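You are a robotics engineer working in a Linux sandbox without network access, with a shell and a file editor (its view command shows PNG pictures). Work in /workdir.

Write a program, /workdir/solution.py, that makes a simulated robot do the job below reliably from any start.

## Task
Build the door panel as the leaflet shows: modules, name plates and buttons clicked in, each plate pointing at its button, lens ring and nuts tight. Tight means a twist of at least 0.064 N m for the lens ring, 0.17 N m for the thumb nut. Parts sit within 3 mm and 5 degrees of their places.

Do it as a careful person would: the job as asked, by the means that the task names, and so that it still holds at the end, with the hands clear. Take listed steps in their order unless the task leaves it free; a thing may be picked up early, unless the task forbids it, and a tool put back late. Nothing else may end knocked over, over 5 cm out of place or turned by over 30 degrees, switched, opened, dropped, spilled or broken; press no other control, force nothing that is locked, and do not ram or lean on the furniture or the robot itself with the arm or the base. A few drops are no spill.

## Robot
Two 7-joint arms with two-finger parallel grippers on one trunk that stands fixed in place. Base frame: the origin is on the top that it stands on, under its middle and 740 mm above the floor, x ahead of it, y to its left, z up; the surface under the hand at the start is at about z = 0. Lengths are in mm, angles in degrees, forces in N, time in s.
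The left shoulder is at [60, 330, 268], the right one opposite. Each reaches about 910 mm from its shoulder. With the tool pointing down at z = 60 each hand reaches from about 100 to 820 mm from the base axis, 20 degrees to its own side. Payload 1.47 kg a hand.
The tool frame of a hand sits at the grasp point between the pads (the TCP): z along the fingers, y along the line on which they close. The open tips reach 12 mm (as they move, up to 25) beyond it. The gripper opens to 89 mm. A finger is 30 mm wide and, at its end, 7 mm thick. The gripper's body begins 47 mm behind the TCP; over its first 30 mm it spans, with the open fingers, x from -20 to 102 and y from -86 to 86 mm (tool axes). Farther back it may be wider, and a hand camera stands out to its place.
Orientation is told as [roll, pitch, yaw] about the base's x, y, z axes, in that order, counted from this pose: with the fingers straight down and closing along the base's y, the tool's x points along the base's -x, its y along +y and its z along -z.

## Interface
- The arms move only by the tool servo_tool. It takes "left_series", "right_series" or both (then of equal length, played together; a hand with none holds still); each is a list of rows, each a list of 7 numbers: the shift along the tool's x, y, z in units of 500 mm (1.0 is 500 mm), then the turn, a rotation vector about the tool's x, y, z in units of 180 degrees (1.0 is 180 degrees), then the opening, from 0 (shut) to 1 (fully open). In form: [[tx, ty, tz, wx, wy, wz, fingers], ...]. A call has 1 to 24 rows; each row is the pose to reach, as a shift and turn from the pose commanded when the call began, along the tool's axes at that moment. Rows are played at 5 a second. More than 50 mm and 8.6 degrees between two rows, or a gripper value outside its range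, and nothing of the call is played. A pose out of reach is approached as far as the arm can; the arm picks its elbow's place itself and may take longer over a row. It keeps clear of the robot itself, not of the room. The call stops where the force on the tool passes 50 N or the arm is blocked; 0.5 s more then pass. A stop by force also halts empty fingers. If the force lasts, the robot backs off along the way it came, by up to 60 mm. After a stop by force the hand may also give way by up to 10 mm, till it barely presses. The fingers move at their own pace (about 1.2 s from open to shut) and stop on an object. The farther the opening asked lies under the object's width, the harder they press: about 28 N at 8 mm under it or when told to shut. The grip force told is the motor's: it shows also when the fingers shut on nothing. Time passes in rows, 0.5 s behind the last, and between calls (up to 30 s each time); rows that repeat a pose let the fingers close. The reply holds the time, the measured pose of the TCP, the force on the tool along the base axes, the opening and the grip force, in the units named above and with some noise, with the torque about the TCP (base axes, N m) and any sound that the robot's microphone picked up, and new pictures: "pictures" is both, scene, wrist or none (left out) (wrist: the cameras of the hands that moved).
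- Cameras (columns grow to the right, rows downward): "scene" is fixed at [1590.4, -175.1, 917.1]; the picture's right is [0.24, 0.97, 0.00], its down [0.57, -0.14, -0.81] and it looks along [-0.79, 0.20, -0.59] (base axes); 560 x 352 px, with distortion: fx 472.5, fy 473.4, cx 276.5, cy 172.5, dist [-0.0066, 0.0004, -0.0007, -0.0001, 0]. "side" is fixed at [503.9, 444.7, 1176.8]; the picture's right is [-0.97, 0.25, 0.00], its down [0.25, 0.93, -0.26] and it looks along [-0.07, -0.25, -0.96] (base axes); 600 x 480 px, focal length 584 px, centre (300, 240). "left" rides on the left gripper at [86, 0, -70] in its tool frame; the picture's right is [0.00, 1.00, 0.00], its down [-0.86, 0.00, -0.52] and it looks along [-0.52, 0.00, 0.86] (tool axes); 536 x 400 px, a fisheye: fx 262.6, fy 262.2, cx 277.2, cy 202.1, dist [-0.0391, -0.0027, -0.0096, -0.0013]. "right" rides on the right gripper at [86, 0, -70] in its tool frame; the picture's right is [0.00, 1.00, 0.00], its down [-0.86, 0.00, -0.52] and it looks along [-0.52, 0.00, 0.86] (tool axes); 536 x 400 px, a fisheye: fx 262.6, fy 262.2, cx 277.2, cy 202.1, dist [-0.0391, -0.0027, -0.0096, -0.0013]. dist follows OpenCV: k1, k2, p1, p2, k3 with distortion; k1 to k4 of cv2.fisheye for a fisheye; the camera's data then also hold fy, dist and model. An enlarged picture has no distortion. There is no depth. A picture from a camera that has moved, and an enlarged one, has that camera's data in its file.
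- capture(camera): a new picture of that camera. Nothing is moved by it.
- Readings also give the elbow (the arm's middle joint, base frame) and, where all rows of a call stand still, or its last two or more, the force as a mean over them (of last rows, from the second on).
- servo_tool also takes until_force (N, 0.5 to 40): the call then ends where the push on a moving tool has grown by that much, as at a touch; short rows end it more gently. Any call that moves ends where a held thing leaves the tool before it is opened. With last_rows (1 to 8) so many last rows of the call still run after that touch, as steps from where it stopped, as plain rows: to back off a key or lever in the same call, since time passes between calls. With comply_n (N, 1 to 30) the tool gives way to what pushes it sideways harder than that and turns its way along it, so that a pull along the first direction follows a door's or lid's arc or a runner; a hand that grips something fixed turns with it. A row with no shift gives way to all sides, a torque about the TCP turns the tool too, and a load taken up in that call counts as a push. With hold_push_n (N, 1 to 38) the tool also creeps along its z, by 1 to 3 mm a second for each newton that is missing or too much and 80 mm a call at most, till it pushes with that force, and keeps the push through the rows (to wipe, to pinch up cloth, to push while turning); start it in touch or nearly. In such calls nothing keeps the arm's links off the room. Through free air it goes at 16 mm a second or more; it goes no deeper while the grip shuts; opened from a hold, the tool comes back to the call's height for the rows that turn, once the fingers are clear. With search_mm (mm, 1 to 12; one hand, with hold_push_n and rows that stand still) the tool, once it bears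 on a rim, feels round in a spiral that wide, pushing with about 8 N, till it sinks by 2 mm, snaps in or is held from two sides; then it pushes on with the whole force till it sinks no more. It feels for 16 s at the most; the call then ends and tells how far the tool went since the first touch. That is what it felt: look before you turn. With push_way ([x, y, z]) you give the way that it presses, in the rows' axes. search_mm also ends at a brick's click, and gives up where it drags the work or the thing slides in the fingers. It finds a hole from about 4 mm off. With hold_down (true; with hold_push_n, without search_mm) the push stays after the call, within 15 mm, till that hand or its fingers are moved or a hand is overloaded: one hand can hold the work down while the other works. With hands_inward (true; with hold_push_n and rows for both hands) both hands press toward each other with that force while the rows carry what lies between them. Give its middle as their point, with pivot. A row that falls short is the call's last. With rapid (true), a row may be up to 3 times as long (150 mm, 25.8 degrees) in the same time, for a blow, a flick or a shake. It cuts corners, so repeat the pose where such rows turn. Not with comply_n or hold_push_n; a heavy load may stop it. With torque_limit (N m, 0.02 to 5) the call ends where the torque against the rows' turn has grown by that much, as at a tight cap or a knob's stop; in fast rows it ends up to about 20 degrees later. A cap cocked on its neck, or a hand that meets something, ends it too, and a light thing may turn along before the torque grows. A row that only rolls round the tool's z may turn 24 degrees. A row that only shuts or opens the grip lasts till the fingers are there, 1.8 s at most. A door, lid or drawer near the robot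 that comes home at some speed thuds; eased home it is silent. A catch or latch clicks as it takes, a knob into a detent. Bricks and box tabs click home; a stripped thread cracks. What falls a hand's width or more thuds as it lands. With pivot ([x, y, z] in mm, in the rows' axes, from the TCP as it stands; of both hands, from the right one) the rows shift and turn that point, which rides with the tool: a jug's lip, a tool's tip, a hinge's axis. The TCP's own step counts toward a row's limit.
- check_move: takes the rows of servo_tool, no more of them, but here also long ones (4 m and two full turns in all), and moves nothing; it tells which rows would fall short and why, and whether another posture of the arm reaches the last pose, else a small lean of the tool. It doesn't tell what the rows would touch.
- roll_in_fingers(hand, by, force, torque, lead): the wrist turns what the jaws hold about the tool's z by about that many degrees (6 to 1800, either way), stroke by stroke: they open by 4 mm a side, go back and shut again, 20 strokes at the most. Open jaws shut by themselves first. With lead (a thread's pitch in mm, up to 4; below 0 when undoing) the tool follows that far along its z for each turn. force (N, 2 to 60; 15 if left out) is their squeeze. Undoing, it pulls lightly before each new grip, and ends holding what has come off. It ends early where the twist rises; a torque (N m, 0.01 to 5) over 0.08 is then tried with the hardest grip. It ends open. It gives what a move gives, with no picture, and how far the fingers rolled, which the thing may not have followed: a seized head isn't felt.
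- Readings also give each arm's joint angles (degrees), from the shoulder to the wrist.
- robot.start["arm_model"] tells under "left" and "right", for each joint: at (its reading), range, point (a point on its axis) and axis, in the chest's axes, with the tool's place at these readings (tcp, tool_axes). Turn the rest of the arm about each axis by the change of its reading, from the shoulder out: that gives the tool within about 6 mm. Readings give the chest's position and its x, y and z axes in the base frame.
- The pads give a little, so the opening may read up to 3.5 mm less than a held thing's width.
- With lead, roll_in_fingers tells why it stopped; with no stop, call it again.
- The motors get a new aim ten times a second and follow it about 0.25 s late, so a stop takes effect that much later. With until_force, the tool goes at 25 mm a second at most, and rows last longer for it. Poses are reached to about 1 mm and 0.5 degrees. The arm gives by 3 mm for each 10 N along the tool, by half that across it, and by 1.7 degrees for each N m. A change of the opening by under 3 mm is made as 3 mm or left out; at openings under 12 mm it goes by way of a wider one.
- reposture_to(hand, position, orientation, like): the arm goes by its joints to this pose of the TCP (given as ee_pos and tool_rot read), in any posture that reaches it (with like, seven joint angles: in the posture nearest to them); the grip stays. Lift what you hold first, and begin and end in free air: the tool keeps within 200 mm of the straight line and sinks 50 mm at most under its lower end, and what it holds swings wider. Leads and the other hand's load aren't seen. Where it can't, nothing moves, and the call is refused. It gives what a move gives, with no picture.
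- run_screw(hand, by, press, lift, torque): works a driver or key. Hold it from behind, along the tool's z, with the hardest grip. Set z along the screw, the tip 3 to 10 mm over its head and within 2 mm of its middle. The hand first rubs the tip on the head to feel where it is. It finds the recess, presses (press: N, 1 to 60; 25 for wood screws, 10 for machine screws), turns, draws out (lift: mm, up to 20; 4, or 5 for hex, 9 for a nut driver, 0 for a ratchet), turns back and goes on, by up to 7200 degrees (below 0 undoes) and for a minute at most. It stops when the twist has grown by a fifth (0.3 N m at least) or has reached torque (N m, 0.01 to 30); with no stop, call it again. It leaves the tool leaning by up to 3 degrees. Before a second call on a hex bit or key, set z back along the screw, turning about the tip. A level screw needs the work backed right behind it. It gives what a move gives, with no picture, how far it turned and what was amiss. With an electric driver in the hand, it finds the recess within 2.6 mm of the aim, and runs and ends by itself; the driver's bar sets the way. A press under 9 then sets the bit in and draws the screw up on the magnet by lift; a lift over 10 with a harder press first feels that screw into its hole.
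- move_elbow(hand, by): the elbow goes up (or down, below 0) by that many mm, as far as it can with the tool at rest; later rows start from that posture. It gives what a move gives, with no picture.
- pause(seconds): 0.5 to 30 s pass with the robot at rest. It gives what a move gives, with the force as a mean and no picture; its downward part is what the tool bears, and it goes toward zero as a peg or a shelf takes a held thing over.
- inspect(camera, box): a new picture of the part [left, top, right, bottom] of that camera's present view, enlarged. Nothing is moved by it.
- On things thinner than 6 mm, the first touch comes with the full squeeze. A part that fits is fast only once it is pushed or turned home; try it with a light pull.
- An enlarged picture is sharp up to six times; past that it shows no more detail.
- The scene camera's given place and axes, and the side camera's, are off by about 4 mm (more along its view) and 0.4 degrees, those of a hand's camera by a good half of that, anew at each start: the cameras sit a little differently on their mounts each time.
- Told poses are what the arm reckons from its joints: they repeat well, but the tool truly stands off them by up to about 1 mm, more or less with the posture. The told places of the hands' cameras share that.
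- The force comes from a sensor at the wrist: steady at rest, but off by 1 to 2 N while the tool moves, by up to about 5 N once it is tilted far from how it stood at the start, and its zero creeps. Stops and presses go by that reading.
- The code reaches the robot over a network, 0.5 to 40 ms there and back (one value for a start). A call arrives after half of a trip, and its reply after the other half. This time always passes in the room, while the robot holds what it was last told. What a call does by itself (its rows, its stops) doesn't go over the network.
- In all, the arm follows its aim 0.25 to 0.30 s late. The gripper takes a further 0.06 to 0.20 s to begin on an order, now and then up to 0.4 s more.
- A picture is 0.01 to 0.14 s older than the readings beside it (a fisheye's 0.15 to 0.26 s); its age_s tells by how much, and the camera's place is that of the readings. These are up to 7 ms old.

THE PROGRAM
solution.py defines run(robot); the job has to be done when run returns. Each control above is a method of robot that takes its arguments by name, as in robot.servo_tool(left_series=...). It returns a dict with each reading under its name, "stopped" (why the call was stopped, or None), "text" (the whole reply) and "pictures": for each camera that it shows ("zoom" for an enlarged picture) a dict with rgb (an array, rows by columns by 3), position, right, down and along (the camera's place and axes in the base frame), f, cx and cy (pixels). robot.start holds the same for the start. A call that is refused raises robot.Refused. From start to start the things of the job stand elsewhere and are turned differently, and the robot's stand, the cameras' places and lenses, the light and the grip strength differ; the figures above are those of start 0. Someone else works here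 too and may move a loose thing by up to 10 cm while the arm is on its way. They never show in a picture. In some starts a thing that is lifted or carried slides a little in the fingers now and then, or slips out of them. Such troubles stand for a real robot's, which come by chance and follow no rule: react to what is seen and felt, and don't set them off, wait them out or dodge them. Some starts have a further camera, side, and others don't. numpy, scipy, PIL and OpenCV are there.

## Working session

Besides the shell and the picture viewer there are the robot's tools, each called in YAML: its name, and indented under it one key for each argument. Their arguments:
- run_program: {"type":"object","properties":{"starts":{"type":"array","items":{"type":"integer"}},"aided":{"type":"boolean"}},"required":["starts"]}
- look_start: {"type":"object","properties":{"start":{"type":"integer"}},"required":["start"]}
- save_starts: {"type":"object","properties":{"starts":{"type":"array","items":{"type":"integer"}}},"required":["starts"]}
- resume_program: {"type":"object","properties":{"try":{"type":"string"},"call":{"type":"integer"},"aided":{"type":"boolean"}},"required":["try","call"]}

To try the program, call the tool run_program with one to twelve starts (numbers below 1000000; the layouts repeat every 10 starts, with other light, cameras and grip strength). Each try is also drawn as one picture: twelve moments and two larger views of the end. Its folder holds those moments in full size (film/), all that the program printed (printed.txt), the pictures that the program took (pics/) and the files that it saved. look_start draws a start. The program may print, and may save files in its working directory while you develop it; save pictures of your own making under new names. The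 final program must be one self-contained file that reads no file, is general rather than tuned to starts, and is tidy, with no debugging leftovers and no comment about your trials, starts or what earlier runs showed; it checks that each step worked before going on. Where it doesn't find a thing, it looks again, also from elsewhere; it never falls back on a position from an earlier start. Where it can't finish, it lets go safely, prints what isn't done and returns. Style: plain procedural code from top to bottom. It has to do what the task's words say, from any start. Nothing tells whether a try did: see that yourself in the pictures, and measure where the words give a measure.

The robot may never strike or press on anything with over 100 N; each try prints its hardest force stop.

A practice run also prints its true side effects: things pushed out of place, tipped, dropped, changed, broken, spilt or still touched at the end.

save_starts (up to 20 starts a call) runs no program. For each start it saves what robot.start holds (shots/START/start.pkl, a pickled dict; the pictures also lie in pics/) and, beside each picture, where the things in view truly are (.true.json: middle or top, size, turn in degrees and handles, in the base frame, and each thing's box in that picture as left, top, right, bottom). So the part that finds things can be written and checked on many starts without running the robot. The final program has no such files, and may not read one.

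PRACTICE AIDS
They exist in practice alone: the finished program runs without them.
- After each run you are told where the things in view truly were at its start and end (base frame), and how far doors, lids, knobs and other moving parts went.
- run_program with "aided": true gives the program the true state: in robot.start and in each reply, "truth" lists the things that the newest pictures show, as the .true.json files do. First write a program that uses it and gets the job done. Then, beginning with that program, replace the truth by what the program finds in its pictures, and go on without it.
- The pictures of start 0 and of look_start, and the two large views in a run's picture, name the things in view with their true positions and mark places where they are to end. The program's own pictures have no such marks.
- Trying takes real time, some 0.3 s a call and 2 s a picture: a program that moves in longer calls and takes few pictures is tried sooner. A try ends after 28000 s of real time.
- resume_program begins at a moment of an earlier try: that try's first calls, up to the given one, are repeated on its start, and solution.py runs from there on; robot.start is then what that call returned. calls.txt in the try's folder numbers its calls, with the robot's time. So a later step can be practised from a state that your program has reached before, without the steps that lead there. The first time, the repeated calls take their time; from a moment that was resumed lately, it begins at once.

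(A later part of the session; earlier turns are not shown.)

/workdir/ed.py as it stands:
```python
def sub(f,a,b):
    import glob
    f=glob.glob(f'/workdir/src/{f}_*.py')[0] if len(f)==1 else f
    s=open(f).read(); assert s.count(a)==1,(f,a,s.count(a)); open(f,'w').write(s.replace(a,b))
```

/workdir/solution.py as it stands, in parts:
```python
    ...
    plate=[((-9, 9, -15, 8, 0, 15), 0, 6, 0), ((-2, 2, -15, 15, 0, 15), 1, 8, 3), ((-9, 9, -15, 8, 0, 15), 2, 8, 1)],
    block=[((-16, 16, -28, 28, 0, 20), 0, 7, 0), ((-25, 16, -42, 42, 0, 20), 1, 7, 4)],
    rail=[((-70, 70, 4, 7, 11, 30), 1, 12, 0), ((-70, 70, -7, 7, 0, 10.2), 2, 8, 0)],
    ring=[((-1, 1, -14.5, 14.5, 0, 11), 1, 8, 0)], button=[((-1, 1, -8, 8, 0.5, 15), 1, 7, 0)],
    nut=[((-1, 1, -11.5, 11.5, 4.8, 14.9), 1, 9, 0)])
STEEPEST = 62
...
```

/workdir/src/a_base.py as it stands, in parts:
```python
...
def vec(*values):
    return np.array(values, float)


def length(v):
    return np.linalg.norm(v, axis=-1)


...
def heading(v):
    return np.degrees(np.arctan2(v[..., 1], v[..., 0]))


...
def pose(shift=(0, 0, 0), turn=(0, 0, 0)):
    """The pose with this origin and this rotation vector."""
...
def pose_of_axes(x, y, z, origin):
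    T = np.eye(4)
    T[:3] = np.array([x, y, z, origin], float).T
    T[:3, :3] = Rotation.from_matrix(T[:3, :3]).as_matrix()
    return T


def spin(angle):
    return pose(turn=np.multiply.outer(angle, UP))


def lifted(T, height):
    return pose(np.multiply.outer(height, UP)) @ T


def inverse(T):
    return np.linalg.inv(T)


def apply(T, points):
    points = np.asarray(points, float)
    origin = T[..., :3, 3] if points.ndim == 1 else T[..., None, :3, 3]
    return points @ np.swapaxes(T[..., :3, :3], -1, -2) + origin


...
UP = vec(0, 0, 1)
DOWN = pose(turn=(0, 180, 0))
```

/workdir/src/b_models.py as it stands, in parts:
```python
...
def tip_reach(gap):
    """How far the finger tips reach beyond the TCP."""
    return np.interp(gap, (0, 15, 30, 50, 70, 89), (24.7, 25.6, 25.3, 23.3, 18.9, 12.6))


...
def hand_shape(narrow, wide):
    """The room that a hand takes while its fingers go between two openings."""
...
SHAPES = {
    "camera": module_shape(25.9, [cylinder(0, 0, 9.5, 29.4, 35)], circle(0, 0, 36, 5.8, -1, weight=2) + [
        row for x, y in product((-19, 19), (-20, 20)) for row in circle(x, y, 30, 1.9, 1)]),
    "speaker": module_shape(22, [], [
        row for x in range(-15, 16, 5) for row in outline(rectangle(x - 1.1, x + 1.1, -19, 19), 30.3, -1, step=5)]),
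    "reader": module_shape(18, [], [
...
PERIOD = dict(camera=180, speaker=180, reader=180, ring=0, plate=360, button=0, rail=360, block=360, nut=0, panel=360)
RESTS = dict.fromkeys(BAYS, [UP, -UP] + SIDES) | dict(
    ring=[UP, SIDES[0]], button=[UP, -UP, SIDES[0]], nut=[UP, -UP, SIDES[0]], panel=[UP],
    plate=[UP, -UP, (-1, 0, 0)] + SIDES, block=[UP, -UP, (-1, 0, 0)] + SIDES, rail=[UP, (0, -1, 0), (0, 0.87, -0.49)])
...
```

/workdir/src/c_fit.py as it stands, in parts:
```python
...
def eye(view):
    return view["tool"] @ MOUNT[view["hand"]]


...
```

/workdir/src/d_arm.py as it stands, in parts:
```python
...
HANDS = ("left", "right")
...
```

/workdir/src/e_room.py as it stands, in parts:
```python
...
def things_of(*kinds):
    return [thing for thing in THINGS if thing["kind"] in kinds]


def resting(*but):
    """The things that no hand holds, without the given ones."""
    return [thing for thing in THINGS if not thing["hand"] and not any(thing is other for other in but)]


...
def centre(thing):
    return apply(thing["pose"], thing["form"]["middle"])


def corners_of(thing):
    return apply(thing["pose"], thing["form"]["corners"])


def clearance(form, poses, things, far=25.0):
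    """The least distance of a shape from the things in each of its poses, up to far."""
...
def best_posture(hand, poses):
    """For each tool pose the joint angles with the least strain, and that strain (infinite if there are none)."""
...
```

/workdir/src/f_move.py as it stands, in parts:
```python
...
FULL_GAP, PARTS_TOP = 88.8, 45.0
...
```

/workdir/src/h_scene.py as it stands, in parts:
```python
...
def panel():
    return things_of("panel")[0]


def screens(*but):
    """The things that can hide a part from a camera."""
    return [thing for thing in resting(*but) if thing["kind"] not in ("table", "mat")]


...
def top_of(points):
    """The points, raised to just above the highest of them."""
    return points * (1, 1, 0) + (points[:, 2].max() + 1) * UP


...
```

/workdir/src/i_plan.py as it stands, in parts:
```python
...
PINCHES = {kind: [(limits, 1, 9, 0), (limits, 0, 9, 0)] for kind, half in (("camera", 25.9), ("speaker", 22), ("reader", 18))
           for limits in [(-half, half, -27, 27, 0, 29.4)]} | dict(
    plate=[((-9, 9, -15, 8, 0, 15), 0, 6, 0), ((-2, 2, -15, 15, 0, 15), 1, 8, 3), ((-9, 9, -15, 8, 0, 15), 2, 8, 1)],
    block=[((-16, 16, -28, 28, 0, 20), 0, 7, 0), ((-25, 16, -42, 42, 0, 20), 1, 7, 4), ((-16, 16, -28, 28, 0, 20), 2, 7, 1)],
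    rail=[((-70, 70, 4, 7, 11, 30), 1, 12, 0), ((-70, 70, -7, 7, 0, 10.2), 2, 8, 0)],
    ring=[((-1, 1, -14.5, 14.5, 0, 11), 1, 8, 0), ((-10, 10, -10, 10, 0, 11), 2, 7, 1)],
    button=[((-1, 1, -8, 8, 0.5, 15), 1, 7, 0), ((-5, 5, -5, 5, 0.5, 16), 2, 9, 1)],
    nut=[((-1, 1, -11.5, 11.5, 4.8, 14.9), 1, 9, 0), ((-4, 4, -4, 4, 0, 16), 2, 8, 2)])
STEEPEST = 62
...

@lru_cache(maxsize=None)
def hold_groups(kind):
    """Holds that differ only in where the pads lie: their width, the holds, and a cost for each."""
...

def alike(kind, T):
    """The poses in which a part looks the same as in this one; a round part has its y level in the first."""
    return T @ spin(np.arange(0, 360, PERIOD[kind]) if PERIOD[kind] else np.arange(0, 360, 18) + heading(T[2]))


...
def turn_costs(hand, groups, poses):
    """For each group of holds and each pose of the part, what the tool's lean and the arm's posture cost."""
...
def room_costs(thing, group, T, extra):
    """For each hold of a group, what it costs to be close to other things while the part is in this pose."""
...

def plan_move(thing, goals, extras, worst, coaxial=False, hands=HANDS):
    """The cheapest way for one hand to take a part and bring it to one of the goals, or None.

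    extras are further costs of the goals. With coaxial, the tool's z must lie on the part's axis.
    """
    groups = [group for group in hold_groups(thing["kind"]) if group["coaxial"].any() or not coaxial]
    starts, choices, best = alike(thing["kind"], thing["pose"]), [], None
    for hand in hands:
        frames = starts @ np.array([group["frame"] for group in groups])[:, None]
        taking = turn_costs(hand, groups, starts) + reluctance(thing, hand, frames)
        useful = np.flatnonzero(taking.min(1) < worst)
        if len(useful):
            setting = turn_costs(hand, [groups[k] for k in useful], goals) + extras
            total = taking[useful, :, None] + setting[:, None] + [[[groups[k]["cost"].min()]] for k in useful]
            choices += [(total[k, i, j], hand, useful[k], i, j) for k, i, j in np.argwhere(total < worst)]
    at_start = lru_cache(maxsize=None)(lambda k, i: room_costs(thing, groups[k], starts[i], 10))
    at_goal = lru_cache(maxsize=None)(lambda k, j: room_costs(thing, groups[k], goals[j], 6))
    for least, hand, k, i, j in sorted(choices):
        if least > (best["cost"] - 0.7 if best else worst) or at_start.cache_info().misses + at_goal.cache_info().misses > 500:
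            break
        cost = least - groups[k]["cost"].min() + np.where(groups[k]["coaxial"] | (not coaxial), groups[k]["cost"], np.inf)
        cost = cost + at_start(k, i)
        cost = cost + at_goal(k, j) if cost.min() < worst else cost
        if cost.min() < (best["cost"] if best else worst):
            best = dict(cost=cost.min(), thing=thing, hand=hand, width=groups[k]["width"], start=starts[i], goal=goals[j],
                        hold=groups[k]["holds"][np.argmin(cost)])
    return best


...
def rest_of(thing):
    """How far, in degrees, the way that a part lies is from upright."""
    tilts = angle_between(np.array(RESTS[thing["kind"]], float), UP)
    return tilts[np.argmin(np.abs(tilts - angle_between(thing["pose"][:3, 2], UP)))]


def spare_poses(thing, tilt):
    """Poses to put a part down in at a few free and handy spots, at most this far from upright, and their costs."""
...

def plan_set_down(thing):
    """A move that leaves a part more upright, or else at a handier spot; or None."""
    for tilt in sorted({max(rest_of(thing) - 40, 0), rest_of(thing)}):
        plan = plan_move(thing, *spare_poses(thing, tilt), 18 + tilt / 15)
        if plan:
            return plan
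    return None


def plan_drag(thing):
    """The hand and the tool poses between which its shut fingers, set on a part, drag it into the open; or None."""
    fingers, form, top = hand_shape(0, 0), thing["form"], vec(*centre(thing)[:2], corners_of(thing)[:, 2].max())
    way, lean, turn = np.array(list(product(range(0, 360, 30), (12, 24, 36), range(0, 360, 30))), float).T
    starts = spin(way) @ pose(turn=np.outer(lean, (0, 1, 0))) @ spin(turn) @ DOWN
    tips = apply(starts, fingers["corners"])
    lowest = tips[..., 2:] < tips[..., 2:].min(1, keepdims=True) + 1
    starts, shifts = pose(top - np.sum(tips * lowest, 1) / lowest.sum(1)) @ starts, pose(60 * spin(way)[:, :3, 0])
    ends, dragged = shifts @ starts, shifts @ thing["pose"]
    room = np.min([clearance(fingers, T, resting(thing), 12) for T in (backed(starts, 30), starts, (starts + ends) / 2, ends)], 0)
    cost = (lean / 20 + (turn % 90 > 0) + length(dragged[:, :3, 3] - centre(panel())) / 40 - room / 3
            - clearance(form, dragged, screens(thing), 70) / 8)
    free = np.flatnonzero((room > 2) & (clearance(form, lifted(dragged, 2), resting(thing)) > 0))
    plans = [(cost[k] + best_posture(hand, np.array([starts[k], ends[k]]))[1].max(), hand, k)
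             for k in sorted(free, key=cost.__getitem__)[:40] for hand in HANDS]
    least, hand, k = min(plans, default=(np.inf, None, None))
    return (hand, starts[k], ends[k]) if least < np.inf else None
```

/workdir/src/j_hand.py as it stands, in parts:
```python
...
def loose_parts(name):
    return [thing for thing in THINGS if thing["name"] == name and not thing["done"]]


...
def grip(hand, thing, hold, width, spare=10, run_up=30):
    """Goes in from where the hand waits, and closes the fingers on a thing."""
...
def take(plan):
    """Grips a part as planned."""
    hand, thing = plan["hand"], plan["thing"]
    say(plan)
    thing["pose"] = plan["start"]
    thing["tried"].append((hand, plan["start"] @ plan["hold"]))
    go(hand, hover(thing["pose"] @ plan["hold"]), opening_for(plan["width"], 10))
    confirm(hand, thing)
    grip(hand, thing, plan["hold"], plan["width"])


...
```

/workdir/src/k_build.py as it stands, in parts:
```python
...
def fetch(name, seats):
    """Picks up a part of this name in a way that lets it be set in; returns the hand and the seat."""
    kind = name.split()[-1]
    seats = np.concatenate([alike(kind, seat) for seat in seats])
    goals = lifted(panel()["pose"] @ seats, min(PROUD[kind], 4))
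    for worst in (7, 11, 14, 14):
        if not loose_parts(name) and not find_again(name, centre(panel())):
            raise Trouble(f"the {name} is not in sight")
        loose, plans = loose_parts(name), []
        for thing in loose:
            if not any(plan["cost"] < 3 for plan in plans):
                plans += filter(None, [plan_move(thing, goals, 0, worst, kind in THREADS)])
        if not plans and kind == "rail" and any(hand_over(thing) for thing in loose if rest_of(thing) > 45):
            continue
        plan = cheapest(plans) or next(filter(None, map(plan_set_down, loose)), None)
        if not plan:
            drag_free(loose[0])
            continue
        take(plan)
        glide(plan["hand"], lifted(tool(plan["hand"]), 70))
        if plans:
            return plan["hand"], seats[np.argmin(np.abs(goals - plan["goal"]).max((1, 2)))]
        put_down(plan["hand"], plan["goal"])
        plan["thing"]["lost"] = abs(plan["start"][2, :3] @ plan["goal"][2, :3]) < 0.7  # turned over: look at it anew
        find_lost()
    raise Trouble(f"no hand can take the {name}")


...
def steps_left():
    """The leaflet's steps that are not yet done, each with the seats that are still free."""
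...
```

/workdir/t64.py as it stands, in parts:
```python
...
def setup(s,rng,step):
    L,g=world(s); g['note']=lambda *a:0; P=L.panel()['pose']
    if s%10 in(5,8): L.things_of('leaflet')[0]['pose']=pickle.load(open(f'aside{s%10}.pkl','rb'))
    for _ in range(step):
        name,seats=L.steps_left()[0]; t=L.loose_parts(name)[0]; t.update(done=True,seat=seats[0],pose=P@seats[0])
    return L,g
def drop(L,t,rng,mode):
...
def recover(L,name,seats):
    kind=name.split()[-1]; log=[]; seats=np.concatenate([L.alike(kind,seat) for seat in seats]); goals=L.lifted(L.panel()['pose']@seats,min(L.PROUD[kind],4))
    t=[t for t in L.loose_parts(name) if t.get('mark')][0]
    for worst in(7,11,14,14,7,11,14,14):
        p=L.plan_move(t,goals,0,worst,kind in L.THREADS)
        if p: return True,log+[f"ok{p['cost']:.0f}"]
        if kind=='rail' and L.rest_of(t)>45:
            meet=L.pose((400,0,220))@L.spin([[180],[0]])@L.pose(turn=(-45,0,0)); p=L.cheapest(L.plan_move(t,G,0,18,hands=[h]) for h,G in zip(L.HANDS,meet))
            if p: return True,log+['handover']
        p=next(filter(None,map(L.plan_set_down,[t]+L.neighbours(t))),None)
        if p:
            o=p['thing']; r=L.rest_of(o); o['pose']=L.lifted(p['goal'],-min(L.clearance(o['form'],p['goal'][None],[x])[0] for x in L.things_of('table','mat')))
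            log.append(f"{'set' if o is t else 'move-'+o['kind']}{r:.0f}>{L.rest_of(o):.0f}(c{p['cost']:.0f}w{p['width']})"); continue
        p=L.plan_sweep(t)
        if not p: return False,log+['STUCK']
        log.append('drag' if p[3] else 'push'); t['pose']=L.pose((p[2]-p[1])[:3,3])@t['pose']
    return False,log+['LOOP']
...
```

```bash
cd /workdir; python3 - <<'E'
from ed import sub
sub('i','''    block=[((-16, 16, -28, 28, 0, 20), 0, 7, 0), ((-25, 16, -42, 42, 0, 20), 1, 7, 4), ((-16, 16, -28, 28, 0, 20), 2, 7, 1)],
    rail=[((-70, 70, 4, 7, 11, 30), 1, 12, 0), ((-70, 70, -7, 7, 0, 10.2), 2, 8, 0)],
    ring=[((-1, 1, -14.5, 14.5, 0, 11), 1, 8, 0), ((-10, 10, -10, 10, 0, 11), 2, 7, 1)],
    button=[((-1, 1, -8, 8, 0.5, 15), 1, 7, 0), ((-5, 5, -5, 5, 0.5, 16), 2, 9, 1)],
    nut=[((-1, 1, -11.5, 11.5, 4.8, 14.9), 1, 9, 0), ((-4, 4, -4, 4, 0, 16), 2, 8, 2)])''','''    block=[((-16, 16, -28, 28, 0, 20), 0, 7, 0), ((-25, 16, -42, 42, 0, 20), 1, 7, 4)],
    rail=[((-70, 70, 4, 7, 11, 30), 1, 12, 0), ((-70, 70, -7, 7, 0, 10.2), 2, 8, 0)],
    ring=[((-1, 1, -14.5, 14.5, 0, 11), 1, 8, 0)], button=[((-1, 1, -8, 8, 0.5, 15), 1, 7, 0)],
    nut=[((-1, 1, -11.5, 11.5, 4.8, 14.9), 1, 9, 0)])''')
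s=open('src/i_plan.py').read()
a=s.index('@lru_cache(maxsize=None)\ndef hold_groups'); b=s.index('def alike')
s=s[:a]+'''def pinch_groups(pinch, middle, sides=(1, -1)):
    """The holds of a pinch, in groups that differ only in where the pads lie: width, holds, and a cost for each."""
    (limits, axis, depth, extra), groups = pinch, []
    for side, angle in product(sides, range(0, 360, 15)):
        low, high = np.reshape(limits, (3, 2)).T
        width, across, lines = high[axis] - low[axis], side * np.eye(3)[axis], np.linspace(low, high, 41)[1::2].T
        lines[axis] = (low + high)[axis] / 2
        face = np.stack(np.meshgrid(*(np.unique(line) for line in lines)), -1).reshape(-1, 3)
        ahead = apply(pose(turn=angle * across), -UP if axis < 2 else vec(0, 1, 0))
        frame = pose_of_axes(np.cross(across, ahead), across, ahead, face.mean(0))
        x, _, z = apply(inverse(frame), face).T
        asides = np.linspace(-1, 1, 9) * np.clip(np.abs(x).max(), 12, 48)
        aside, tip = np.array(list(product(asides, z.min() + vec(3.5, 4.5, 5.5, 7, 8.5, 10, 12, 15, 19, 24)))).T
        covered = (np.abs(x - aside[:, None]) < 13.5) & (z < tip[:, None]) & (z > tip[:, None] - 30)
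        spans = np.delete(high - low, axis)
        cover = covered.mean(1) * spans.prod() / (depth * min(spans[0], 27))
        pressed = covered @ face / np.maximum(covered.sum(1), 1)[:, None]
        cost = extra + 5 * np.maximum(1 - cover, 0) ** 1.5 + np.abs(aside) / 12 + length(pressed - middle) / 25
        holds, firm = frame @ pose(np.c_[aside, 0 * tip, tip - tip_reach(width)]), cover > 0.35
        groups.append(dict(width=round(width), holds=holds[firm], cost=cost[firm], frame=frame,
                           coaxial=((aside == 0) & (angle == 0))[firm]))
    return [group for group in groups if len(group["cost"])]


@lru_cache(maxsize=None)
def hold_groups(kind):
    sides = (1, -1) if PERIOD[kind] else (1,)
    return [group for pinch in PINCHES[kind] for group in pinch_groups(pinch, SHAPES[kind]["middle"], sides)]


def rough_groups(thing):
    """Holds across a part's outline as it lies, for where its faces can't be got at. They may turn it."""
    groups = []
    for frame in inverse(thing["pose"]) @ panel()["pose"] @ spin(np.arange(0, 180, 15)):
        corners = apply(inverse(frame), thing["form"]["corners"])
        low, high = corners.min(0), corners.max(0)
        if high[1] - low[1] < FULL_GAP - 8:
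            pinch = (np.c_[low, high], 1, min(11, high[2] - low[2]), (high[1] - low[1]) / 10)
            groups += [dict(group, holds=frame @ group["holds"], frame=frame @ group["frame"])
                       for group in pinch_groups(pinch, (low + high) / 2)]
    return groups


'''+s[b:]
open('src/i_plan.py','w').write(s)
sub('i','''def plan_move(thing, goals, extras, worst, coaxial=False, hands=HANDS):''','''def plan_move(thing, goals, extras, worst, coaxial=False, hands=HANDS, rough=False):''')
sub('i','''    groups = [group for group in hold_groups(thing["kind"]) if group["coaxial"].any() or not coaxial]
    starts, choices, best = alike(thing["kind"], thing["pose"]), [], None
''','''    groups = [group for group in hold_groups(thing["kind"]) if group["coaxial"].any() or not coaxial]
    starts, choices, best = alike(thing["kind"], thing["pose"]), [], None
    if rough:
        groups, starts = rough_groups(thing), thing["pose"][None]
''')
sub('i','''                        hold=groups[k]["holds"][np.argmin(cost)])''','''                        hold=groups[k]["holds"][np.argmin(cost)], rough=rough)''')
sub('i','''def plan_set_down(thing):
    """A move that leaves a part more upright, or else at a handier spot; or None."""
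    for tilt in sorted({max(rest_of(thing) - 40, 0), rest_of(thing)}):
        plan = plan_move(thing, *spare_poses(thing, tilt), 18 + tilt / 15)
        if plan:
            return plan
    return None
''','''def plan_set_down(thing):
    """A move that leaves a part more upright, or else at a handier spot; or None."""
    rest = rest_of(thing)
    for tilt, rough in sorted({(max(rest - 40, 0), False), (rest, False), (rest, True)}):
        plan = plan_move(thing, *spare_poses(thing, tilt), 18 + tilt / 15, rough=rough)
        if plan:
            return plan
    return None


def neighbours(thing):
    """The loose parts that lie close to a part."""
    return [other for other in resting(thing, panel()) if other["kind"] in RESTS and not other["done"]
            and clearance(thing["form"], thing["pose"][None], [other])[0] < 15]
''')
sub('i','''    fingers, form, top = hand_shape(0, 0), thing["form"], vec(*centre(thing)[:2], corners_of(thing)[:, 2].max())
''','''    fingers, form, corners = hand_shape(0, 0), thing["form"], corners_of(thing)
    top = top_of(corners)[corners[:, 2] > corners[:, 2].max() - 2].mean(0) - UP
''')
sub('j_hand' and '/workdir/src/j_hand.py','''    grip(hand, thing, plan["hold"], plan["width"])
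''','''    grip(hand, thing, plan["hold"], plan["width"], 45 if plan["rough"] else 10)
''')
sub('k','''next(filter(None, map(plan_set_down, loose)), None)''','''next(filter(None, map(plan_set_down, loose + neighbours(loose[0]))), None)''')
sub('k','''        plan["thing"]["lost"] = abs(plan["start"][2, :3] @ plan["goal"][2, :3]) < 0.7  # turned over: look at it anew
''','''        plan["thing"]["lost"] = plan["rough"] or plan["start"][2, :3] @ plan["goal"][2, :3] < 0.7  # it may have toppled
''')
sub('/workdir/t64.py','''        p=L.plan_sweep(t)
        if not p: return False,log+['STUCK']
        log.append('drag' if p[3] else 'push');''','''        p=L.plan_drag(t)
        if not p: return False,log+['STUCK']
        log.append('drag');''')
sub('/workdir/t64.py','''(c{p['cost']:.0f}w{p['width']})''','''(c{p['cost']:.0f}w{p['width']}{'R'*p['rough']})''')
E
(timeout 560 python3 t64.py 0 0 14 free > o1.txt 2>&1 &) ; timeout 560 python3 t64.py 3 100 14 wall > o2.txt 2>&1; sleep 5; cat o1.txt o2.txt
```

```text
   0 0 free nut [-251.   35.    8.] up [ 0.  0. -1.] set180>90(c14w23) set90>0(c9w23) ok0 25s
   0 1 free button [-98. -58.   7.] up [-0.  0. -1.] set180>180(c13w16) set180>90(c15w16) set90>0(c9w16) ok1 29s
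   0 2 free block [ 95. -66.  42.] up [-0.  1.  0.] set90>90(c9w22R) set90>0(c7w32) ok3 19s
   0 3 free block [  43. -137.   10.] up [0. 0. 1.] ok1 1s
!! 0 4 free block [-218.  -14.   42.] up [-0.  1.  0.] set90>90(c8w32) set90>90(c8w32) set90>90(c8w32) set90>90(c8w32) set90>90(c8w32) set90>90(c8w32) set90>90(c8w32) set90>90(c8w32) LOOP 9s
!! 0 5 free rail [-232.  -68.    4.] up [-0.   0.9 -0.5] set119>119(c12w42R) set119>119(c13w54R) set119>119(c13w54R) set119>119(c13w54R) set119>119(c13w54R) set119>119(c13w54R) set119>119(c13w54R) set119>119(c13w54R) LOOP 11s
   0 6 free button [-65.  77.   7.] up [-0.  0. -1.] set180>90(c13w16) set90>0(c8w16) ok1 22s
   0 7 free nut [  59. -149.    8.] up [-0.  0. -1.] set180>90(c15w23) set90>90(c6w23) set90>90(c6w23) set90>90(c6w23) set90>0(c8w23) ok0 41s
!! 0 8 free block [192. -66.  10.] up [-0.  0. -1.] set180>90(c12w32) set90>90(c8w32) set90>90(c8w32) set90>90(c8w32) set90>90(c8w32) set90>90(c8w32) set90>90(c8w32) set90>90(c8w32) LOOP 9s
   0 9 free button [-246.  -55.    8.] up [ 1. -0.  0.] set90>0(c8w16) ok1 12s
   0 10 free block [-188.   58.   42.] up [0. 1. 0.] set90>0(c6w32) ok2 1s
   0 11 free reader [-245. -124.   15.] up [-0.  0.  1.] ok1 1s
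   0 12 free rail [ -78. -105.   15.] up [ 0. -0.  1.] ok0 1s
   0 13 free nut [-220.   67.   11.] up [ 1. -0.  0.] set90>0(c8w23) ok0 9s
   3 100 wall block [-185.   29.   42.] up [0. 1. 0.] set90>0(c8w32) ok1 3s
   3 101 wall green plate [ 47. -53.  15.] up [-0.  1.  0.] set90>90(c8w15) set90>0(c8w18) ok2 27s
   3 102 wall button [178. -27.   7.] up [ 0.  0. -1.] set180>180(c15w16) set180>90(c15w16) set90>0(c11w16) ok1 55s
   3 103 wall rail [167. -63.  15.] up [-0. -0.  1.] ok1 1s
   3 104 wall block [159. -73.  10.] up [ 0.  0. -1.] set180>90(c16w84) set90>90(c11w84) set90>90(c11w84) set90>0(c10w84) ok2 6s
   3 105 wall white plate [-144.  -63.   15.] up [0. 1. 0.] set90>90(c10w15) set90>0(c11w18) ok0 21s
   3 106 wall rail [-182.   -3.   15.] up [0. 0. 1.] ok1 1s
   3 107 wall reader [-193.  -66.   15.] up [ 0. -0.  1.] ok0 1s
   3 108 wall camera [-135. -101.   27.] up [-0.  1.  0.] set90>0(c6w52) ok2 5s
!! 3 109 wall rail [188.  26.   4.] up [ 0.   0.9 -0.5] set119>119(c20w38R) set119>119(c15w54R) set119>119(c15w54R) set119>119(c15w54R) set119>119(c15w54R) set119>119(c15w54R) set119>119(c15w54R) set119>119(c15w54R) LOOP 12s
!! 3 110 wall rail [187.   3.   4.] up [ 0.   0.9 -0.5] drag set119>119(c12w36R) set119>119(c15w54R) set119>119(c15w54R) set119>119(c15w54R) set119>119(c15w54R) set119>119(c15w54R) set119>119(c15w54R) LOOP 15s
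   3 111 wall button [-132.  -59.    8.] up [ 1. -0.  0.] set90>90(c14w17R) set90>90(c6w16) set90>0(c8w16) ok2 65s
   3 112 wall ring [-185.  -20.    5.] up [-0. -0.  1.] set0>0(c3w29) ok0 16s
   3 113 wall white plate [-188.    4.    7.] up [-0.  0.  1.] ok5 1s
```

```bash
cd /workdir; python3 - <<'E'
from ed import sub
sub('i','''        if high[1] - low[1] < FULL_GAP - 8:''','''        if high[1] - low[1] < thing["form"]["size"].min() + 20:''')
sub('/workdir/src/j_hand.py','''45 if plan["rough"] else 10''','''55 if plan["rough"] else 10''')
E
cat > t65.py <<'E'
from t64 import *
s,k,mode=int(sys.argv[1]),int(sys.argv[2]),sys.argv[3]
rng=np.random.default_rng(k); step=int(rng.choice([0,2,3,4,6,7,9,10,11,12,13,14,15])); L,g=setup(s,rng,step); name,seats=L.steps_left()[0]
t=L.loose_parts(name)[0]; t['mark']=1; t['pose']=drop(L,t,rng,mode)
for it in range(4):
    G,E=L.spare_poses(t,max(L.rest_of(t)-40,0)); print('at',L.centre(t).round(),'z',t['pose'][:3,2].round(1),len(G),np.unique(G[:,:2,3].round(-2),axis=0).tolist(),E.min(),E.max())
    groups=L.hold_groups(t['kind'])
    for h in L.HANDS:
        a=L.turn_costs(h,groups,L.alike(t['kind'],t['pose'])).min(1); b=L.turn_costs(h,groups,G).min(1)
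        print(h,[(k,groups[k]['width'],a[k].round(1),b[k].round(1),L.room_costs(t,groups[k],t['pose'],10).min().round(1)) for k in np.flatnonzero(a+b<99)])
    p=L.plan_set_down(t); t['pose']=L.lifted(p['goal'],-min(L.clearance(t['form'],p['goal'][None],[x])[0] for x in L.things_of('table','mat')))
E
python3 t65.py 0 4 free | sed 's/np.float64//g; s/np.int64//g'; python3 t65.py 0 7 free | sed 's/np.float64//g; s/np.int64//g'
```

```text
at [ 593. -139.   50.] z [ 0.8  0.6 -0. ] 54 [[200.0, 200.0], [600.0, -200.0], [600.0, 0.0]] 0.0 0.598865206626727
left []
right []
at [ 639. -182.   50.] z [ 0.8 -0.6 -0. ] 54 [[200.0, 200.0], [600.0, -200.0], [600.0, 0.0]] 0.0 0.6694193355132365
left []
right []
at [ 639. -182.   50.] z [ 0.7  0.7 -0. ] 54 [[200.0, 200.0], [600.0, -200.0], [600.0, 0.0]] 0.0 0.6694193355132367
left []
right []
at [ 639. -182.   50.] z [ 0.8 -0.6 -0. ] 54 [[200.0, 200.0], [600.0, -200.0], [600.0, 0.0]] 0.0 0.6694193355132365
left []
right []
at [486. 149.  16.] z [-0.  0. -1.] 108 [[400.0, 200.0], [500.0, 100.0], [600.0, 0.0]] 0.0 6.245966440700582
left [((9), 23, (2.2), (3.0), (inf)), ((10), 23, (1.0), (6.1), (inf))]
right [((9), 23, (2.2), (2.7), (inf)), ((10), 23, (1.0), (6.0), (inf))]
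at [563.  29.  19.] z [ 0.1 -1.  -0. ] 54 [[400.0, 100.0], [500.0, 100.0], [600.0, -0.0]] 0.0 0.21840413248473123
left [((4), 23, (1.0), (6.1), (inf)), ((20), 23, (2.2), (5.4), (inf))]
right [((3), 23, (2.5), (2.6), (inf)), ((4), 23, (1.0), (6.2), (inf)), ((20), 23, (1.0), (5.4), (inf)), ((21), 23, (2.5), (2.2), (inf))]
at [534.  56.  19.] z [-0.6 -0.8 -0. ] 54 [[400.0, 200.0], [500.0, 100.0], [600.0, 0.0]] 0.0 0.23128148066555898
left [((3), 23, (3.9), (2.8), (inf)), ((4), 23, (1.0), (6.2), (inf)), ((20), 23, (1.3), (5.4), (inf)), ((21), 23, (5.7), (2.2), (inf))]
right [((4), 23, (1.5), (6.2), (inf)), ((20), 23, (1.4), (5.4), (inf))]
at [505.  84.  19.] z [ 0.1 -1.  -0. ] 54 [[400.0, 200.0], [500.0, 100.0], [600.0, 0.0]] 0.0 0.2037323776047213
left [((4), 23, (1.0), (6.2), (inf)), ((20), 23, (2.1), (5.4), (inf))]
right [((3), 23, (4.7), (2.8), (inf)), ((4), 23, (1.0), (6.2), (inf)), ((20), 23, (1.0), (5.4), (inf)), ((21), 23, (4.7), (2.2), (inf))]
```

```bash
cd /workdir; python3 - <<'E'
from ed import sub
sub('i','''def spare_poses(thing, tilt):''','''def righting_costs(form, poses):
    """What it will cost to take a part from each pose, with the tool leaning toward the part's own top."""
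    tops = poses[:, :3, 2]
    tools = pose(apply(poses, form["middle"]), 45 * np.cross(UP, tops)) @ spin(heading(tops))
    return np.minimum(8, np.min([best_posture(hand, tools @ spin(turn) @ DOWN)[1] for hand in HANDS for turn in (0, 180)], 0))


def spare_poses(thing, tilt):''')
sub('i','''    poses, extras = np.array(poses), np.array(extras)
''','''    poses = np.array(poses)
    extras += righting_costs(form, poses) * (np.abs(poses[:, 2, 2]) < 0.7)
''')
sub('i','''            - clearance(form, dragged, screens(thing), 70) / 8)
''','''            - clearance(form, dragged, screens(thing), 70) / 8
            + shifts[:, :3, 3] @ thing["pose"][:3, 2] / 6)  # a pull toward its foot may stand a fallen part up
''')
E
(timeout 570 python3 t64.py 0 0 24 free > o1.txt 2>&1 &) ; timeout 570 python3 t64.py 3 100 24 wall > o2.txt 2>&1; sleep 5; cat o1.txt o2.txt
```

```text
   0 0 free nut [-251.   35.    8.] up [ 0.  0. -1.] set180>90(c14w23) set90>0(c7w23) ok0 17s
   0 1 free button [-98. -58.   7.] up [-0.  0. -1.] set180>180(c13w16) set180>90(c15w16) set90>0(c8w16) ok1 27s
   0 2 free block [ 95. -66.  42.] up [-0.  1.  0.] set90>90(c9w22R) ok10 13s
   0 3 free block [  43. -137.   10.] up [0. 0. 1.] ok1 1s
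   0 4 free block [-218.  -14.   42.] up [-0.  1.  0.] set90>90(c9w32) ok6 2s
Traceback (most recent call last):
  File "/workdir/t64.py", line 47, in <module>
    ok,log=recover(L,name,seats)
           ~~~~~~~^^^^^^^^^^^^^^
  File "/workdir/t64.py", line 34, in recover
    p=next(filter(None,map(L.plan_set_down,[t]+L.neighbours(t))),None)
  File "src/i_plan.py", line 179, in plan_set_down
    plan = plan_move(thing, *spare_poses(thing, tilt), 18 + tilt / 15, rough=rough)
  File "src/i_plan.py", line 113, in plan_move
    frames = starts @ np.array([group["frame"] for group in groups])[:, None]
             ~~~~~~~^~~~~~~~~~~~~~~~~~~~~~~~~~~~~~~~~~~~~~~~~~~~~~~~~~~~~~~~~
ValueError: matmul: Input operand 1 has a mismatch in its core dimension 0, with gufunc signature (n?,k),(k,m?)->(n?,m?) (size 0 is different from 4)
   3 100 wall block [-185.   29.   42.] up [0. 1. 0.] set90>0(c8w32) ok1 3s
   3 101 wall green plate [ 47. -53.  15.] up [-0.  1.  0.] set90>90(c9w15) set90>0(c6w18) ok1 21s
   3 102 wall button [178. -27.   7.] up [ 0.  0. -1.] set180>180(c15w16) set180>90(c15w16) set90>0(c10w16) ok1 54s
   3 103 wall rail [167. -63.  15.] up [-0. -0.  1.] ok1 1s
   3 104 wall block [159. -73.  10.] up [ 0.  0. -1.] set180>90(c18w84) set90>0(c12w84) ok2 7s
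   3 105 wall white plate [-144.  -63.   15.] up [0. 1. 0.] set90>90(c11w15) set90>0(c6w18) ok0 18s
   3 106 wall rail [-182.   -3.   15.] up [0. 0. 1.] ok1 1s
   3 107 wall reader [-193.  -66.   15.] up [ 0. -0.  1.] ok0 1s
   3 108 wall camera [-135. -101.   27.] up [-0.  1.  0.] set90>0(c6w52) ok2 5s
Traceback (most recent call last):
  File "/workdir/t64.py", line 47, in <module>
    ok,log=recover(L,name,seats)
           ~~~~~~~^^^^^^^^^^^^^^
  File "/workdir/t64.py", line 34, in recover
    p=next(filter(None,map(L.plan_set_down,[t]+L.neighbours(t))),None)
  File "src/i_plan.py", line 179, in plan_set_down
    plan = plan_move(thing, *spare_poses(thing, tilt), 18 + tilt / 15, rough=rough)
  File "src/i_plan.py", line 113, in plan_move
    frames = starts @ np.array([group["frame"] for group in groups])[:, None]
             ~~~~~~~^~~~~~~~~~~~~~~~~~~~~~~~~~~~~~~~~~~~~~~~~~~~~~~~~~~~~~~~~
ValueError: matmul: Input operand 1 has a mismatch in its core dimension 0, with gufunc signature (n?,k),(k,m?)->(n?,m?) (size 0 is different from 4)
```

```bash
cd /workdir; python3 - <<'E'
from ed import sub
sub('i','''    for hand in hands:
        frames = starts''','''    for hand in hands if groups else ():
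        frames = starts''')
sub('/workdir/t64.py','''        log.append('drag');''','''        if kind=='rail' and (p[2]-p[1])[:3,3]@t['pose'][:3,2]<-40: return True,log+['tip']
        log.append('drag');''')
E
(timeout 570 python3 t64.py 0 5 24 free > o1.txt 2>&1 &) ; timeout 570 python3 t64.py 3 109 24 wall > o2.txt 2>&1; sleep 5; cat o1.txt o2.txt | grep -v "\] ok[0-9]* "
```

```text
   0 5 free rail [-232.  -68.    4.] up [-0.   0.9 -0.5] tip 5s
   0 6 free button [-65.  77.   7.] up [-0.  0. -1.] set180>90(c14w16) set90>0(c8w16) ok1 21s
   0 7 free nut [  59. -149.    8.] up [-0.  0. -1.] set180>90(c15w23) set90>0(c10w23) ok0 20s
   0 8 free block [192. -66.  10.] up [-0.  0. -1.] set180>90(c12w32) ok9 2s
   0 9 free button [-246.  -55.    8.] up [ 1. -0.  0.] set90>0(c8w16) ok1 12s
   0 10 free block [-188.   58.   42.] up [0. 1. 0.] set90>0(c6w32) ok2 1s
   0 13 free nut [-220.   67.   11.] up [ 1. -0.  0.] set90>0(c8w23) ok0 7s
   0 14 free reader [78. 73. 18.] up [ 1. -0.  0.] set90>0(c7w54) ok1 4s
   0 15 free nut [  37. -125.   11.] up [ 1. -0.  0.] set90>0(c8w23) ok0 13s
   0 18 free nut [244. -25.   8.] up [ 0.  0. -1.] set180>90(c15w23) set90>0(c8w23) ok0 21s
   0 21 free white plate [68. 75.  9.] up [ 1. -0.  0.] set90>90(c9w15) set90>0(c11w30) ok1 9s
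   0 23 free camera [-195.   73.   27.] up [0. 1. 0.] set90>0(c5w52) ok5 3s
   0 24 free green plate [-244.   33.    7.] up [-0.  0. -1.] set180>90(c16w18) set90>0(c5w18) ok1 4s
   0 26 free nut [  28. -118.    8.] up [ 0.  0. -1.] set180>90(c15w23) set90>0(c7w23) ok0 23s
   0 27 free camera [ 205. -153.   18.] up [-0.  0. -1.] set180>90(c11w54) set90>0(c6w54) ok2 6s
   0 28 free rail [-234.  -81.    4.] up [ 0.   0.9 -0.5] drag drag tip 10s
!! 3 109 wall rail [188.  26.   4.] up [ 0.   0.9 -0.5] drag move-block0>0(c1w32) drag drag drag drag drag drag LOOP 45s
!! 3 110 wall rail [187.   3.   4.] up [ 0.   0.9 -0.5] drag drag move-block0>0(c1w32) drag drag drag drag drag LOOP 39s
   3 111 wall button [-132.  -59.    8.] up [ 1. -0.  0.] set90>90(c15w17R) set90>0(c9w16) ok1 39s
   3 112 wall ring [-185.  -20.    5.] up [-0. -0.  1.] set0>0(c3w29) ok0 13s
   3 114 wall ring [176. -65.   5.] up [-0. -0.  1.] set0>0(c1w29) ok0 7s
   3 115 wall rail [-187.  -44.    4.] up [ 0.   0.9 -0.5] tip 5s
   3 116 wall white plate [177. -54.   9.] up [ 1. -0.  0.] set90>90(c12w30) set90>0(c12w30) ok0 31s
   3 117 wall reader [130. -78.  18.] up [ 1. -0.  0.] set90>90(c10w54) set90>0(c6w54) ok0 17s
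   3 119 wall button [133. -59.   8.] up [ 1. -0.  0.] set90>90(c12w18R) set90>0(c10w16) ok1 62s
   3 121 wall white plate [-149.  -63.   15.] up [0. 1. 0.] set90>90(c11w18) set90>0(c6w18) ok0 23s
   3 122 wall nut [182.  32.   8.] up [-0. -0.  1.] set0>0(c2w23) ok0 18s
   3 123 wall camera [-159.  -71.   26.] up [ 1. -0.  0.] set90>0(c7w54) ok2 5s
   3 124 wall nut [81. 55. 11.] up [ 1. -0.  0.] set90>90(c10w17R) set90>0(c10w23) ok0 44s
   3 125 wall button [-158.  -62.    8.] up [ 1. -0.  0.] set90>90(c12w21R) set90>0(c9w16) ok1 62s
   3 128 wall block [-50. -85.  21.] up [ 1. -0.  0.] set90>90(c10w29R) set90>0(c9w84) ok2 8s
   3 130 wall block [112. -62.  42.] up [-0.  1.  0.] set90>90(c8w32) ok7 3s
   3 131 wall button [-178.   32.    7.] up [ 0.  0. -1.] set180>90(c19w16) set90>0(c9w16) ok1 33s
   3 132 wall nut [181. -30.  11.] up [ 1. -0.  0.] set90>90(c12w25R) set90>0(c10w23) ok0 67s
```

```bash
cd /workdir; cat > t66.py <<'E'
from t64 import *
s,k,mode=int(sys.argv[1]),int(sys.argv[2]),sys.argv[3]
rng=np.random.default_rng(k); step=int(rng.choice([0,2,3,4,6,7,9,10,11,12,13,14,15])); L,g=setup(s,rng,step); name,seats=L.steps_left()[0]
t=L.loose_parts(name)[0]; t['mark']=1; t['pose']=drop(L,t,rng,mode); Pi=L.inverse(L.panel()['pose'])
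print([(o['name'],L.apply(Pi,L.centre(o)).round().tolist()) for o in L.THINGS if not o['done']])
for it in range(5):
    D=Pi@t['pose']; p=L.plan_drag(t); d=(p[2]-p[1])[:3,3]; print(L.apply(D,t['form']['middle']).round(),D[:3,2].round(1),p[0],(Pi[:3,:3]@d).round()); t['pose']=L.pose(d)@t['pose']
E
python3 t66.py 3 109 wall
```

```text
[('table', [300.0, 247.0, -108.0]), ('trunk', [351.0, 299.0, 425.0]), ('left arm', [511.0, -10.0, 157.0]), ('right arm', [41.0, 454.0, 157.0]), ('leaflet', [-9.0, 315.0, 85.0]), ('panel', [0.0, 0.0, 30.0]), ('mat', [-0.0, -50.0, -4.0]), ('rail', [188.0, 26.0, 4.0]), ('block', [421.0, -218.0, 2.0]), ('rail', [-1.0, -133.0, 15.0]), ('block', [172.0, -207.0, 8.0]), ('nut', [330.0, -86.0, 8.0]), ('nut', [412.0, -143.0, 0.0])]
[188.  26.   4.] [ 0.9 -0.  -0.5] right [ 16. -58.  -0.]
[204. -32.   4.] [ 0.9 -0.  -0.5] left [-16.  58.   0.]
[188.  26.   4.] [ 0.9 -0.  -0.5] right [ 16. -58.  -0.]
[204. -32.   4.] [ 0.9 -0.  -0.5] left [-16.  58.   0.]
[188.  26.   4.] [ 0.9 -0.  -0.5] right [ 16. -58.  -0.]
```

```bash
cd /workdir; python3 - <<'E'
from ed import sub
sub('i','''            + shifts[:, :3, 3] @ thing["pose"][:3, 2] / 6)  # a pull toward its foot may stand a fallen part up
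''','''            - 14 * (shifts[:, :3, 3] @ thing["pose"][:3, 2] < -45))  # a pull toward its foot may stand a fallen part up
''')
E
python3 t66.py 3 109 wall; python3 t66.py 3 110 wall
(timeout 500 python3 t64.py 7 200 30 top > o1.txt 2>&1 &) ; timeout 500 python3 t64.py 5 300 30 wall > o2.txt 2>&1; sleep 5; cat o1.txt o2.txt | grep -v "\] ok[0-9]* "
```

```text
[('table', [300.0, 247.0, -108.0]), ('trunk', [351.0, 299.0, 425.0]), ('left arm', [511.0, -10.0, 157.0]), ('right arm', [41.0, 454.0, 157.0]), ('leaflet', [-9.0, 315.0, 85.0]), ('panel', [0.0, 0.0, 30.0]), ('mat', [-0.0, -50.0, -4.0]), ('rail', [188.0, 26.0, 4.0]), ('block', [421.0, -218.0, 2.0]), ('rail', [-1.0, -133.0, 15.0]), ('block', [172.0, -207.0, 8.0]), ('nut', [330.0, -86.0, 8.0]), ('nut', [412.0, -143.0, 0.0])]
[188.  26.   4.] [ 0.9 -0.  -0.5] right [ 58. -15.  -0.]
[246.  11.   4.] [ 0.9 -0.  -0.5] left [-58. -16.  -0.]
[188.  -5.   4.] [ 0.9 -0.  -0.5] right [58. 16.  0.]
[246.  11.   4.] [ 0.9 -0.  -0.5] left [-58. -16.  -0.]
[188.  -5.   4.] [ 0.9 -0.  -0.5] right [58. 16.  0.]
[('table', [300.0, 247.0, -108.0]), ('trunk', [351.0, 299.0, 425.0]), ('left arm', [511.0, -10.0, 157.0]), ('right arm', [41.0, 454.0, 157.0]), ('leaflet', [-9.0, 315.0, 85.0]), ('panel', [0.0, 0.0, 30.0]), ('mat', [-0.0, -50.0, -4.0]), ('rail', [187.0, 3.0, 4.0]), ('block', [421.0, -218.0, 2.0]), ('rail', [-1.0, -133.0, 15.0]), ('block', [172.0, -207.0, 8.0]), ('nut', [330.0, -86.0, 8.0]), ('nut', [412.0, -143.0, 0.0])]
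[187.   3.   4.] [ 0.9  0.  -0.5] right [58. 16.  0.]
[245.  19.   4.] [ 0.9  0.  -0.5] left [-58. -16.  -0.]
[187.   3.   4.] [ 0.9  0.  -0.5] right [58. 16.  0.]
[245.  19.   4.] [ 0.9  0.  -0.5] right [-58. -16.  -0.]
[187.   3.   4.] [ 0.9  0.  -0.5] right [58. 16.  0.]
   7 200 top camera [ 38. -28.  61.] up [ 1. -0.  0.] set90>0(c5w54) ok2 6s
   7 201 top white plate [48.  4. 51.] up [-0.  1.  0.] set90>0(c5w18) ok0 2s
   7 204 top block [91. 16. 70.] up [ 0.  0. -1.] set180>90(c11w32) ok9 2s
   7 205 top rail [109.   5.  60.] up [ 0.   0.9 -0.5] tip 3s
   7 206 top button [30. 25. 53.] up [ 1. -0.  0.] set90>0(c5w16) ok1 11s
   7 207 top reader [-117.  -10.   74.] up [0. 1. 0.] set90>0(c5w36) ok2 2s
   7 209 top block [102.  25.  70.] up [-0.  0. -1.] set180>90(c12w32) ok6 2s
   7 210 top white plate [-84.  -2.  62.] up [-1. -0.  0.] set90>0(c10w30) ok3 4s
   7 211 top ring [-43.  -8.  56.] up [ 1. -0.  0.] set90>0(c6w29) ok0 3s
   7 212 top camera [-136.   19.   86.] up [ 1. -0.  0.] set90>0(c5w54) ok2 6s
   7 214 top camera [-24.   7.  56.] up [ 1. -0.  0.] set90>0(c5w54) ok2 6s
   7 216 top nut [130.   7.  73.] up [-0.  0. -1.] set180>90(c11w23) set90>0(c8w23) ok0 17s
   7 217 top block [-111.   -1.   95.] up [-0.  1.  0.] set90>0(c5w32) ok0 1s
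   7 219 top reader [-110.   28.   69.] up [0. 1. 0.] set90>0(c5w36) ok1 3s
   7 220 top block [-142.  -15.   70.] up [-0.  0. -1.] set180>90(c12w32) ok9 2s
   7 221 top green plate [145. -26.  39.] up [-1. -0.  0.] set90>0(c10w30) ok2 9s
   7 222 top button [98. -4. 53.] up [ 0.  0. -1.] set180>90(c13w16) set90>0(c8w16) ok1 25s
   7 223 top green plate [-98.   8.  68.] up [0. 1. 0.] set90>0(c5w18) ok2 1s
   7 225 top nut [-140.   -2.   68.] up [ 0.  0. -1.] set180>90(c12w23) set90>0(c7w23) ok0 11s
   7 227 top button [-13. -26.  50.] up [ 1. -0.  0.] set90>0(c6w16) ok1 18s
   7 228 top rail [ 95. -17.  67.] up [ 0. -1.  0.] handover 0s
   7 229 top button [-143.   17.   38.] up [ 1. -0.  0.] set90>90(c14w22R) set90>0(c7w16) ok1 54s
   5 300 wall camera [-178.  -80.   26.] up [ 1. -0.  0.] set90>0(c6w54) ok2 9s
   5 301 wall white plate [-181.   -6.    9.] up [-1. -0.  0.] set90>90(c14w30) set90>0(c10w30) ok1 18s
   5 302 wall block [-160.  -94.   21.] up [ 1. -0.  0.] set90>0(c12w84) ok3 4s
   5 303 wall button [-155.  -62.    8.] up [ 1. -0.  0.] set90>90(c12w21R) set90>0(c10w16) ok1 35s
   5 304 wall block [-83. -85.  10.] up [ 0.  0. -1.] set180>90(c11w32) ok9 1s
   5 305 wall green plate [-178.   -5.    9.] up [ 1. -0.  0.] set90>0(c11w30) ok1 7s
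   5 307 wall nut [-139.  -63.    8.] up [-0.  0. -1.] set180>90(c16w23) set90>0(c7w23) ok0 17s
!! 5 308 wall rail [-130.  -68.    4.] up [ 0.   0.9 -0.5] drag set119>119(c13w34R) STUCK 10s
   5 309 wall rail [-152.  -69.    4.] up [ 0.   0.9 -0.5] tip 5s
   5 310 wall reader [-128.  -67.   18.] up [ 1. -0.  0.] set90>0(c9w54) ok0 2s
   5 311 wall green plate [ 104. -123.    8.] up [-0. -0.  1.] set0>0(c5w35R) ok1 28s
   5 312 wall camera [-198.   29.   17.] up [ 0.  0. -1.] set180>90(c12w54) set90>0(c5w54) ok2 7s
   5 313 wall green plate [-187.   -5.    9.] up [-1. -0.  0.] set90>90(c10w15) set90>0(c10w30) ok2 10s
   5 314 wall button [-177.  -60.    8.] up [ 1. -0.  0.] set90>90(c9w16) set90>0(c8w16) ok1 17s
   5 316 wall camera [   9. -112.   27.] up [-0.  1.  0.] set90>0(c5w52) ok2 7s
   5 317 wall ring [-151.  -67.   14.] up [ 1. -0.  0.] set90>90(c9w11R) set90>0(c6w29) ok0 10s
   5 319 wall nut [-71. -54.   8.] up [0. 0. 1.] set0>0(c1w23) ok0 8s
   5 320 wall white plate [-77. -52.  15.] up [0. 1. 0.] set90>90(c9w15) set90>0(c5w18) ok1 6s
   5 321 wall green plate [186.  28.   9.] up [-1. -0.  0.] set90>90(c11w15) set90>90(c9w15) set90>0(c11w30) ok1 14s
   5 322 wall reader [-190.  -70.   18.] up [ 1. -0.  0.] set90>0(c9w54) ok0 4s
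   5 323 wall block [-194.   10.   10.] up [-0.  0. -1.] set180>90(c17w84) set90>0(c10w84) ok3 3s
   5 324 wall button [178.  22.   7.] up [-0.  0. -1.] set180>180(c15w16) set180>90(c15w16) set90>0(c8w16) ok1 44s
   5 325 wall camera [-174.  -77.   17.] up [-0.  0. -1.] set180>90(c12w52) ok9 2s
   5 326 wall ring [185. -26.   6.] up [-0.  0.  1.] set0>0(c3w29) ok0 14s
   5 327 wall button [-178.   20.    7.] up [-0.  0. -1.] set180>90(c16w16) set90>0(c7w16) ok1 17s
   5 328 wall white plate [-67. -58.   9.] up [-1. -0.  0.] set90>90(c10w15) set90>0(c11w30) ok0 10s
```

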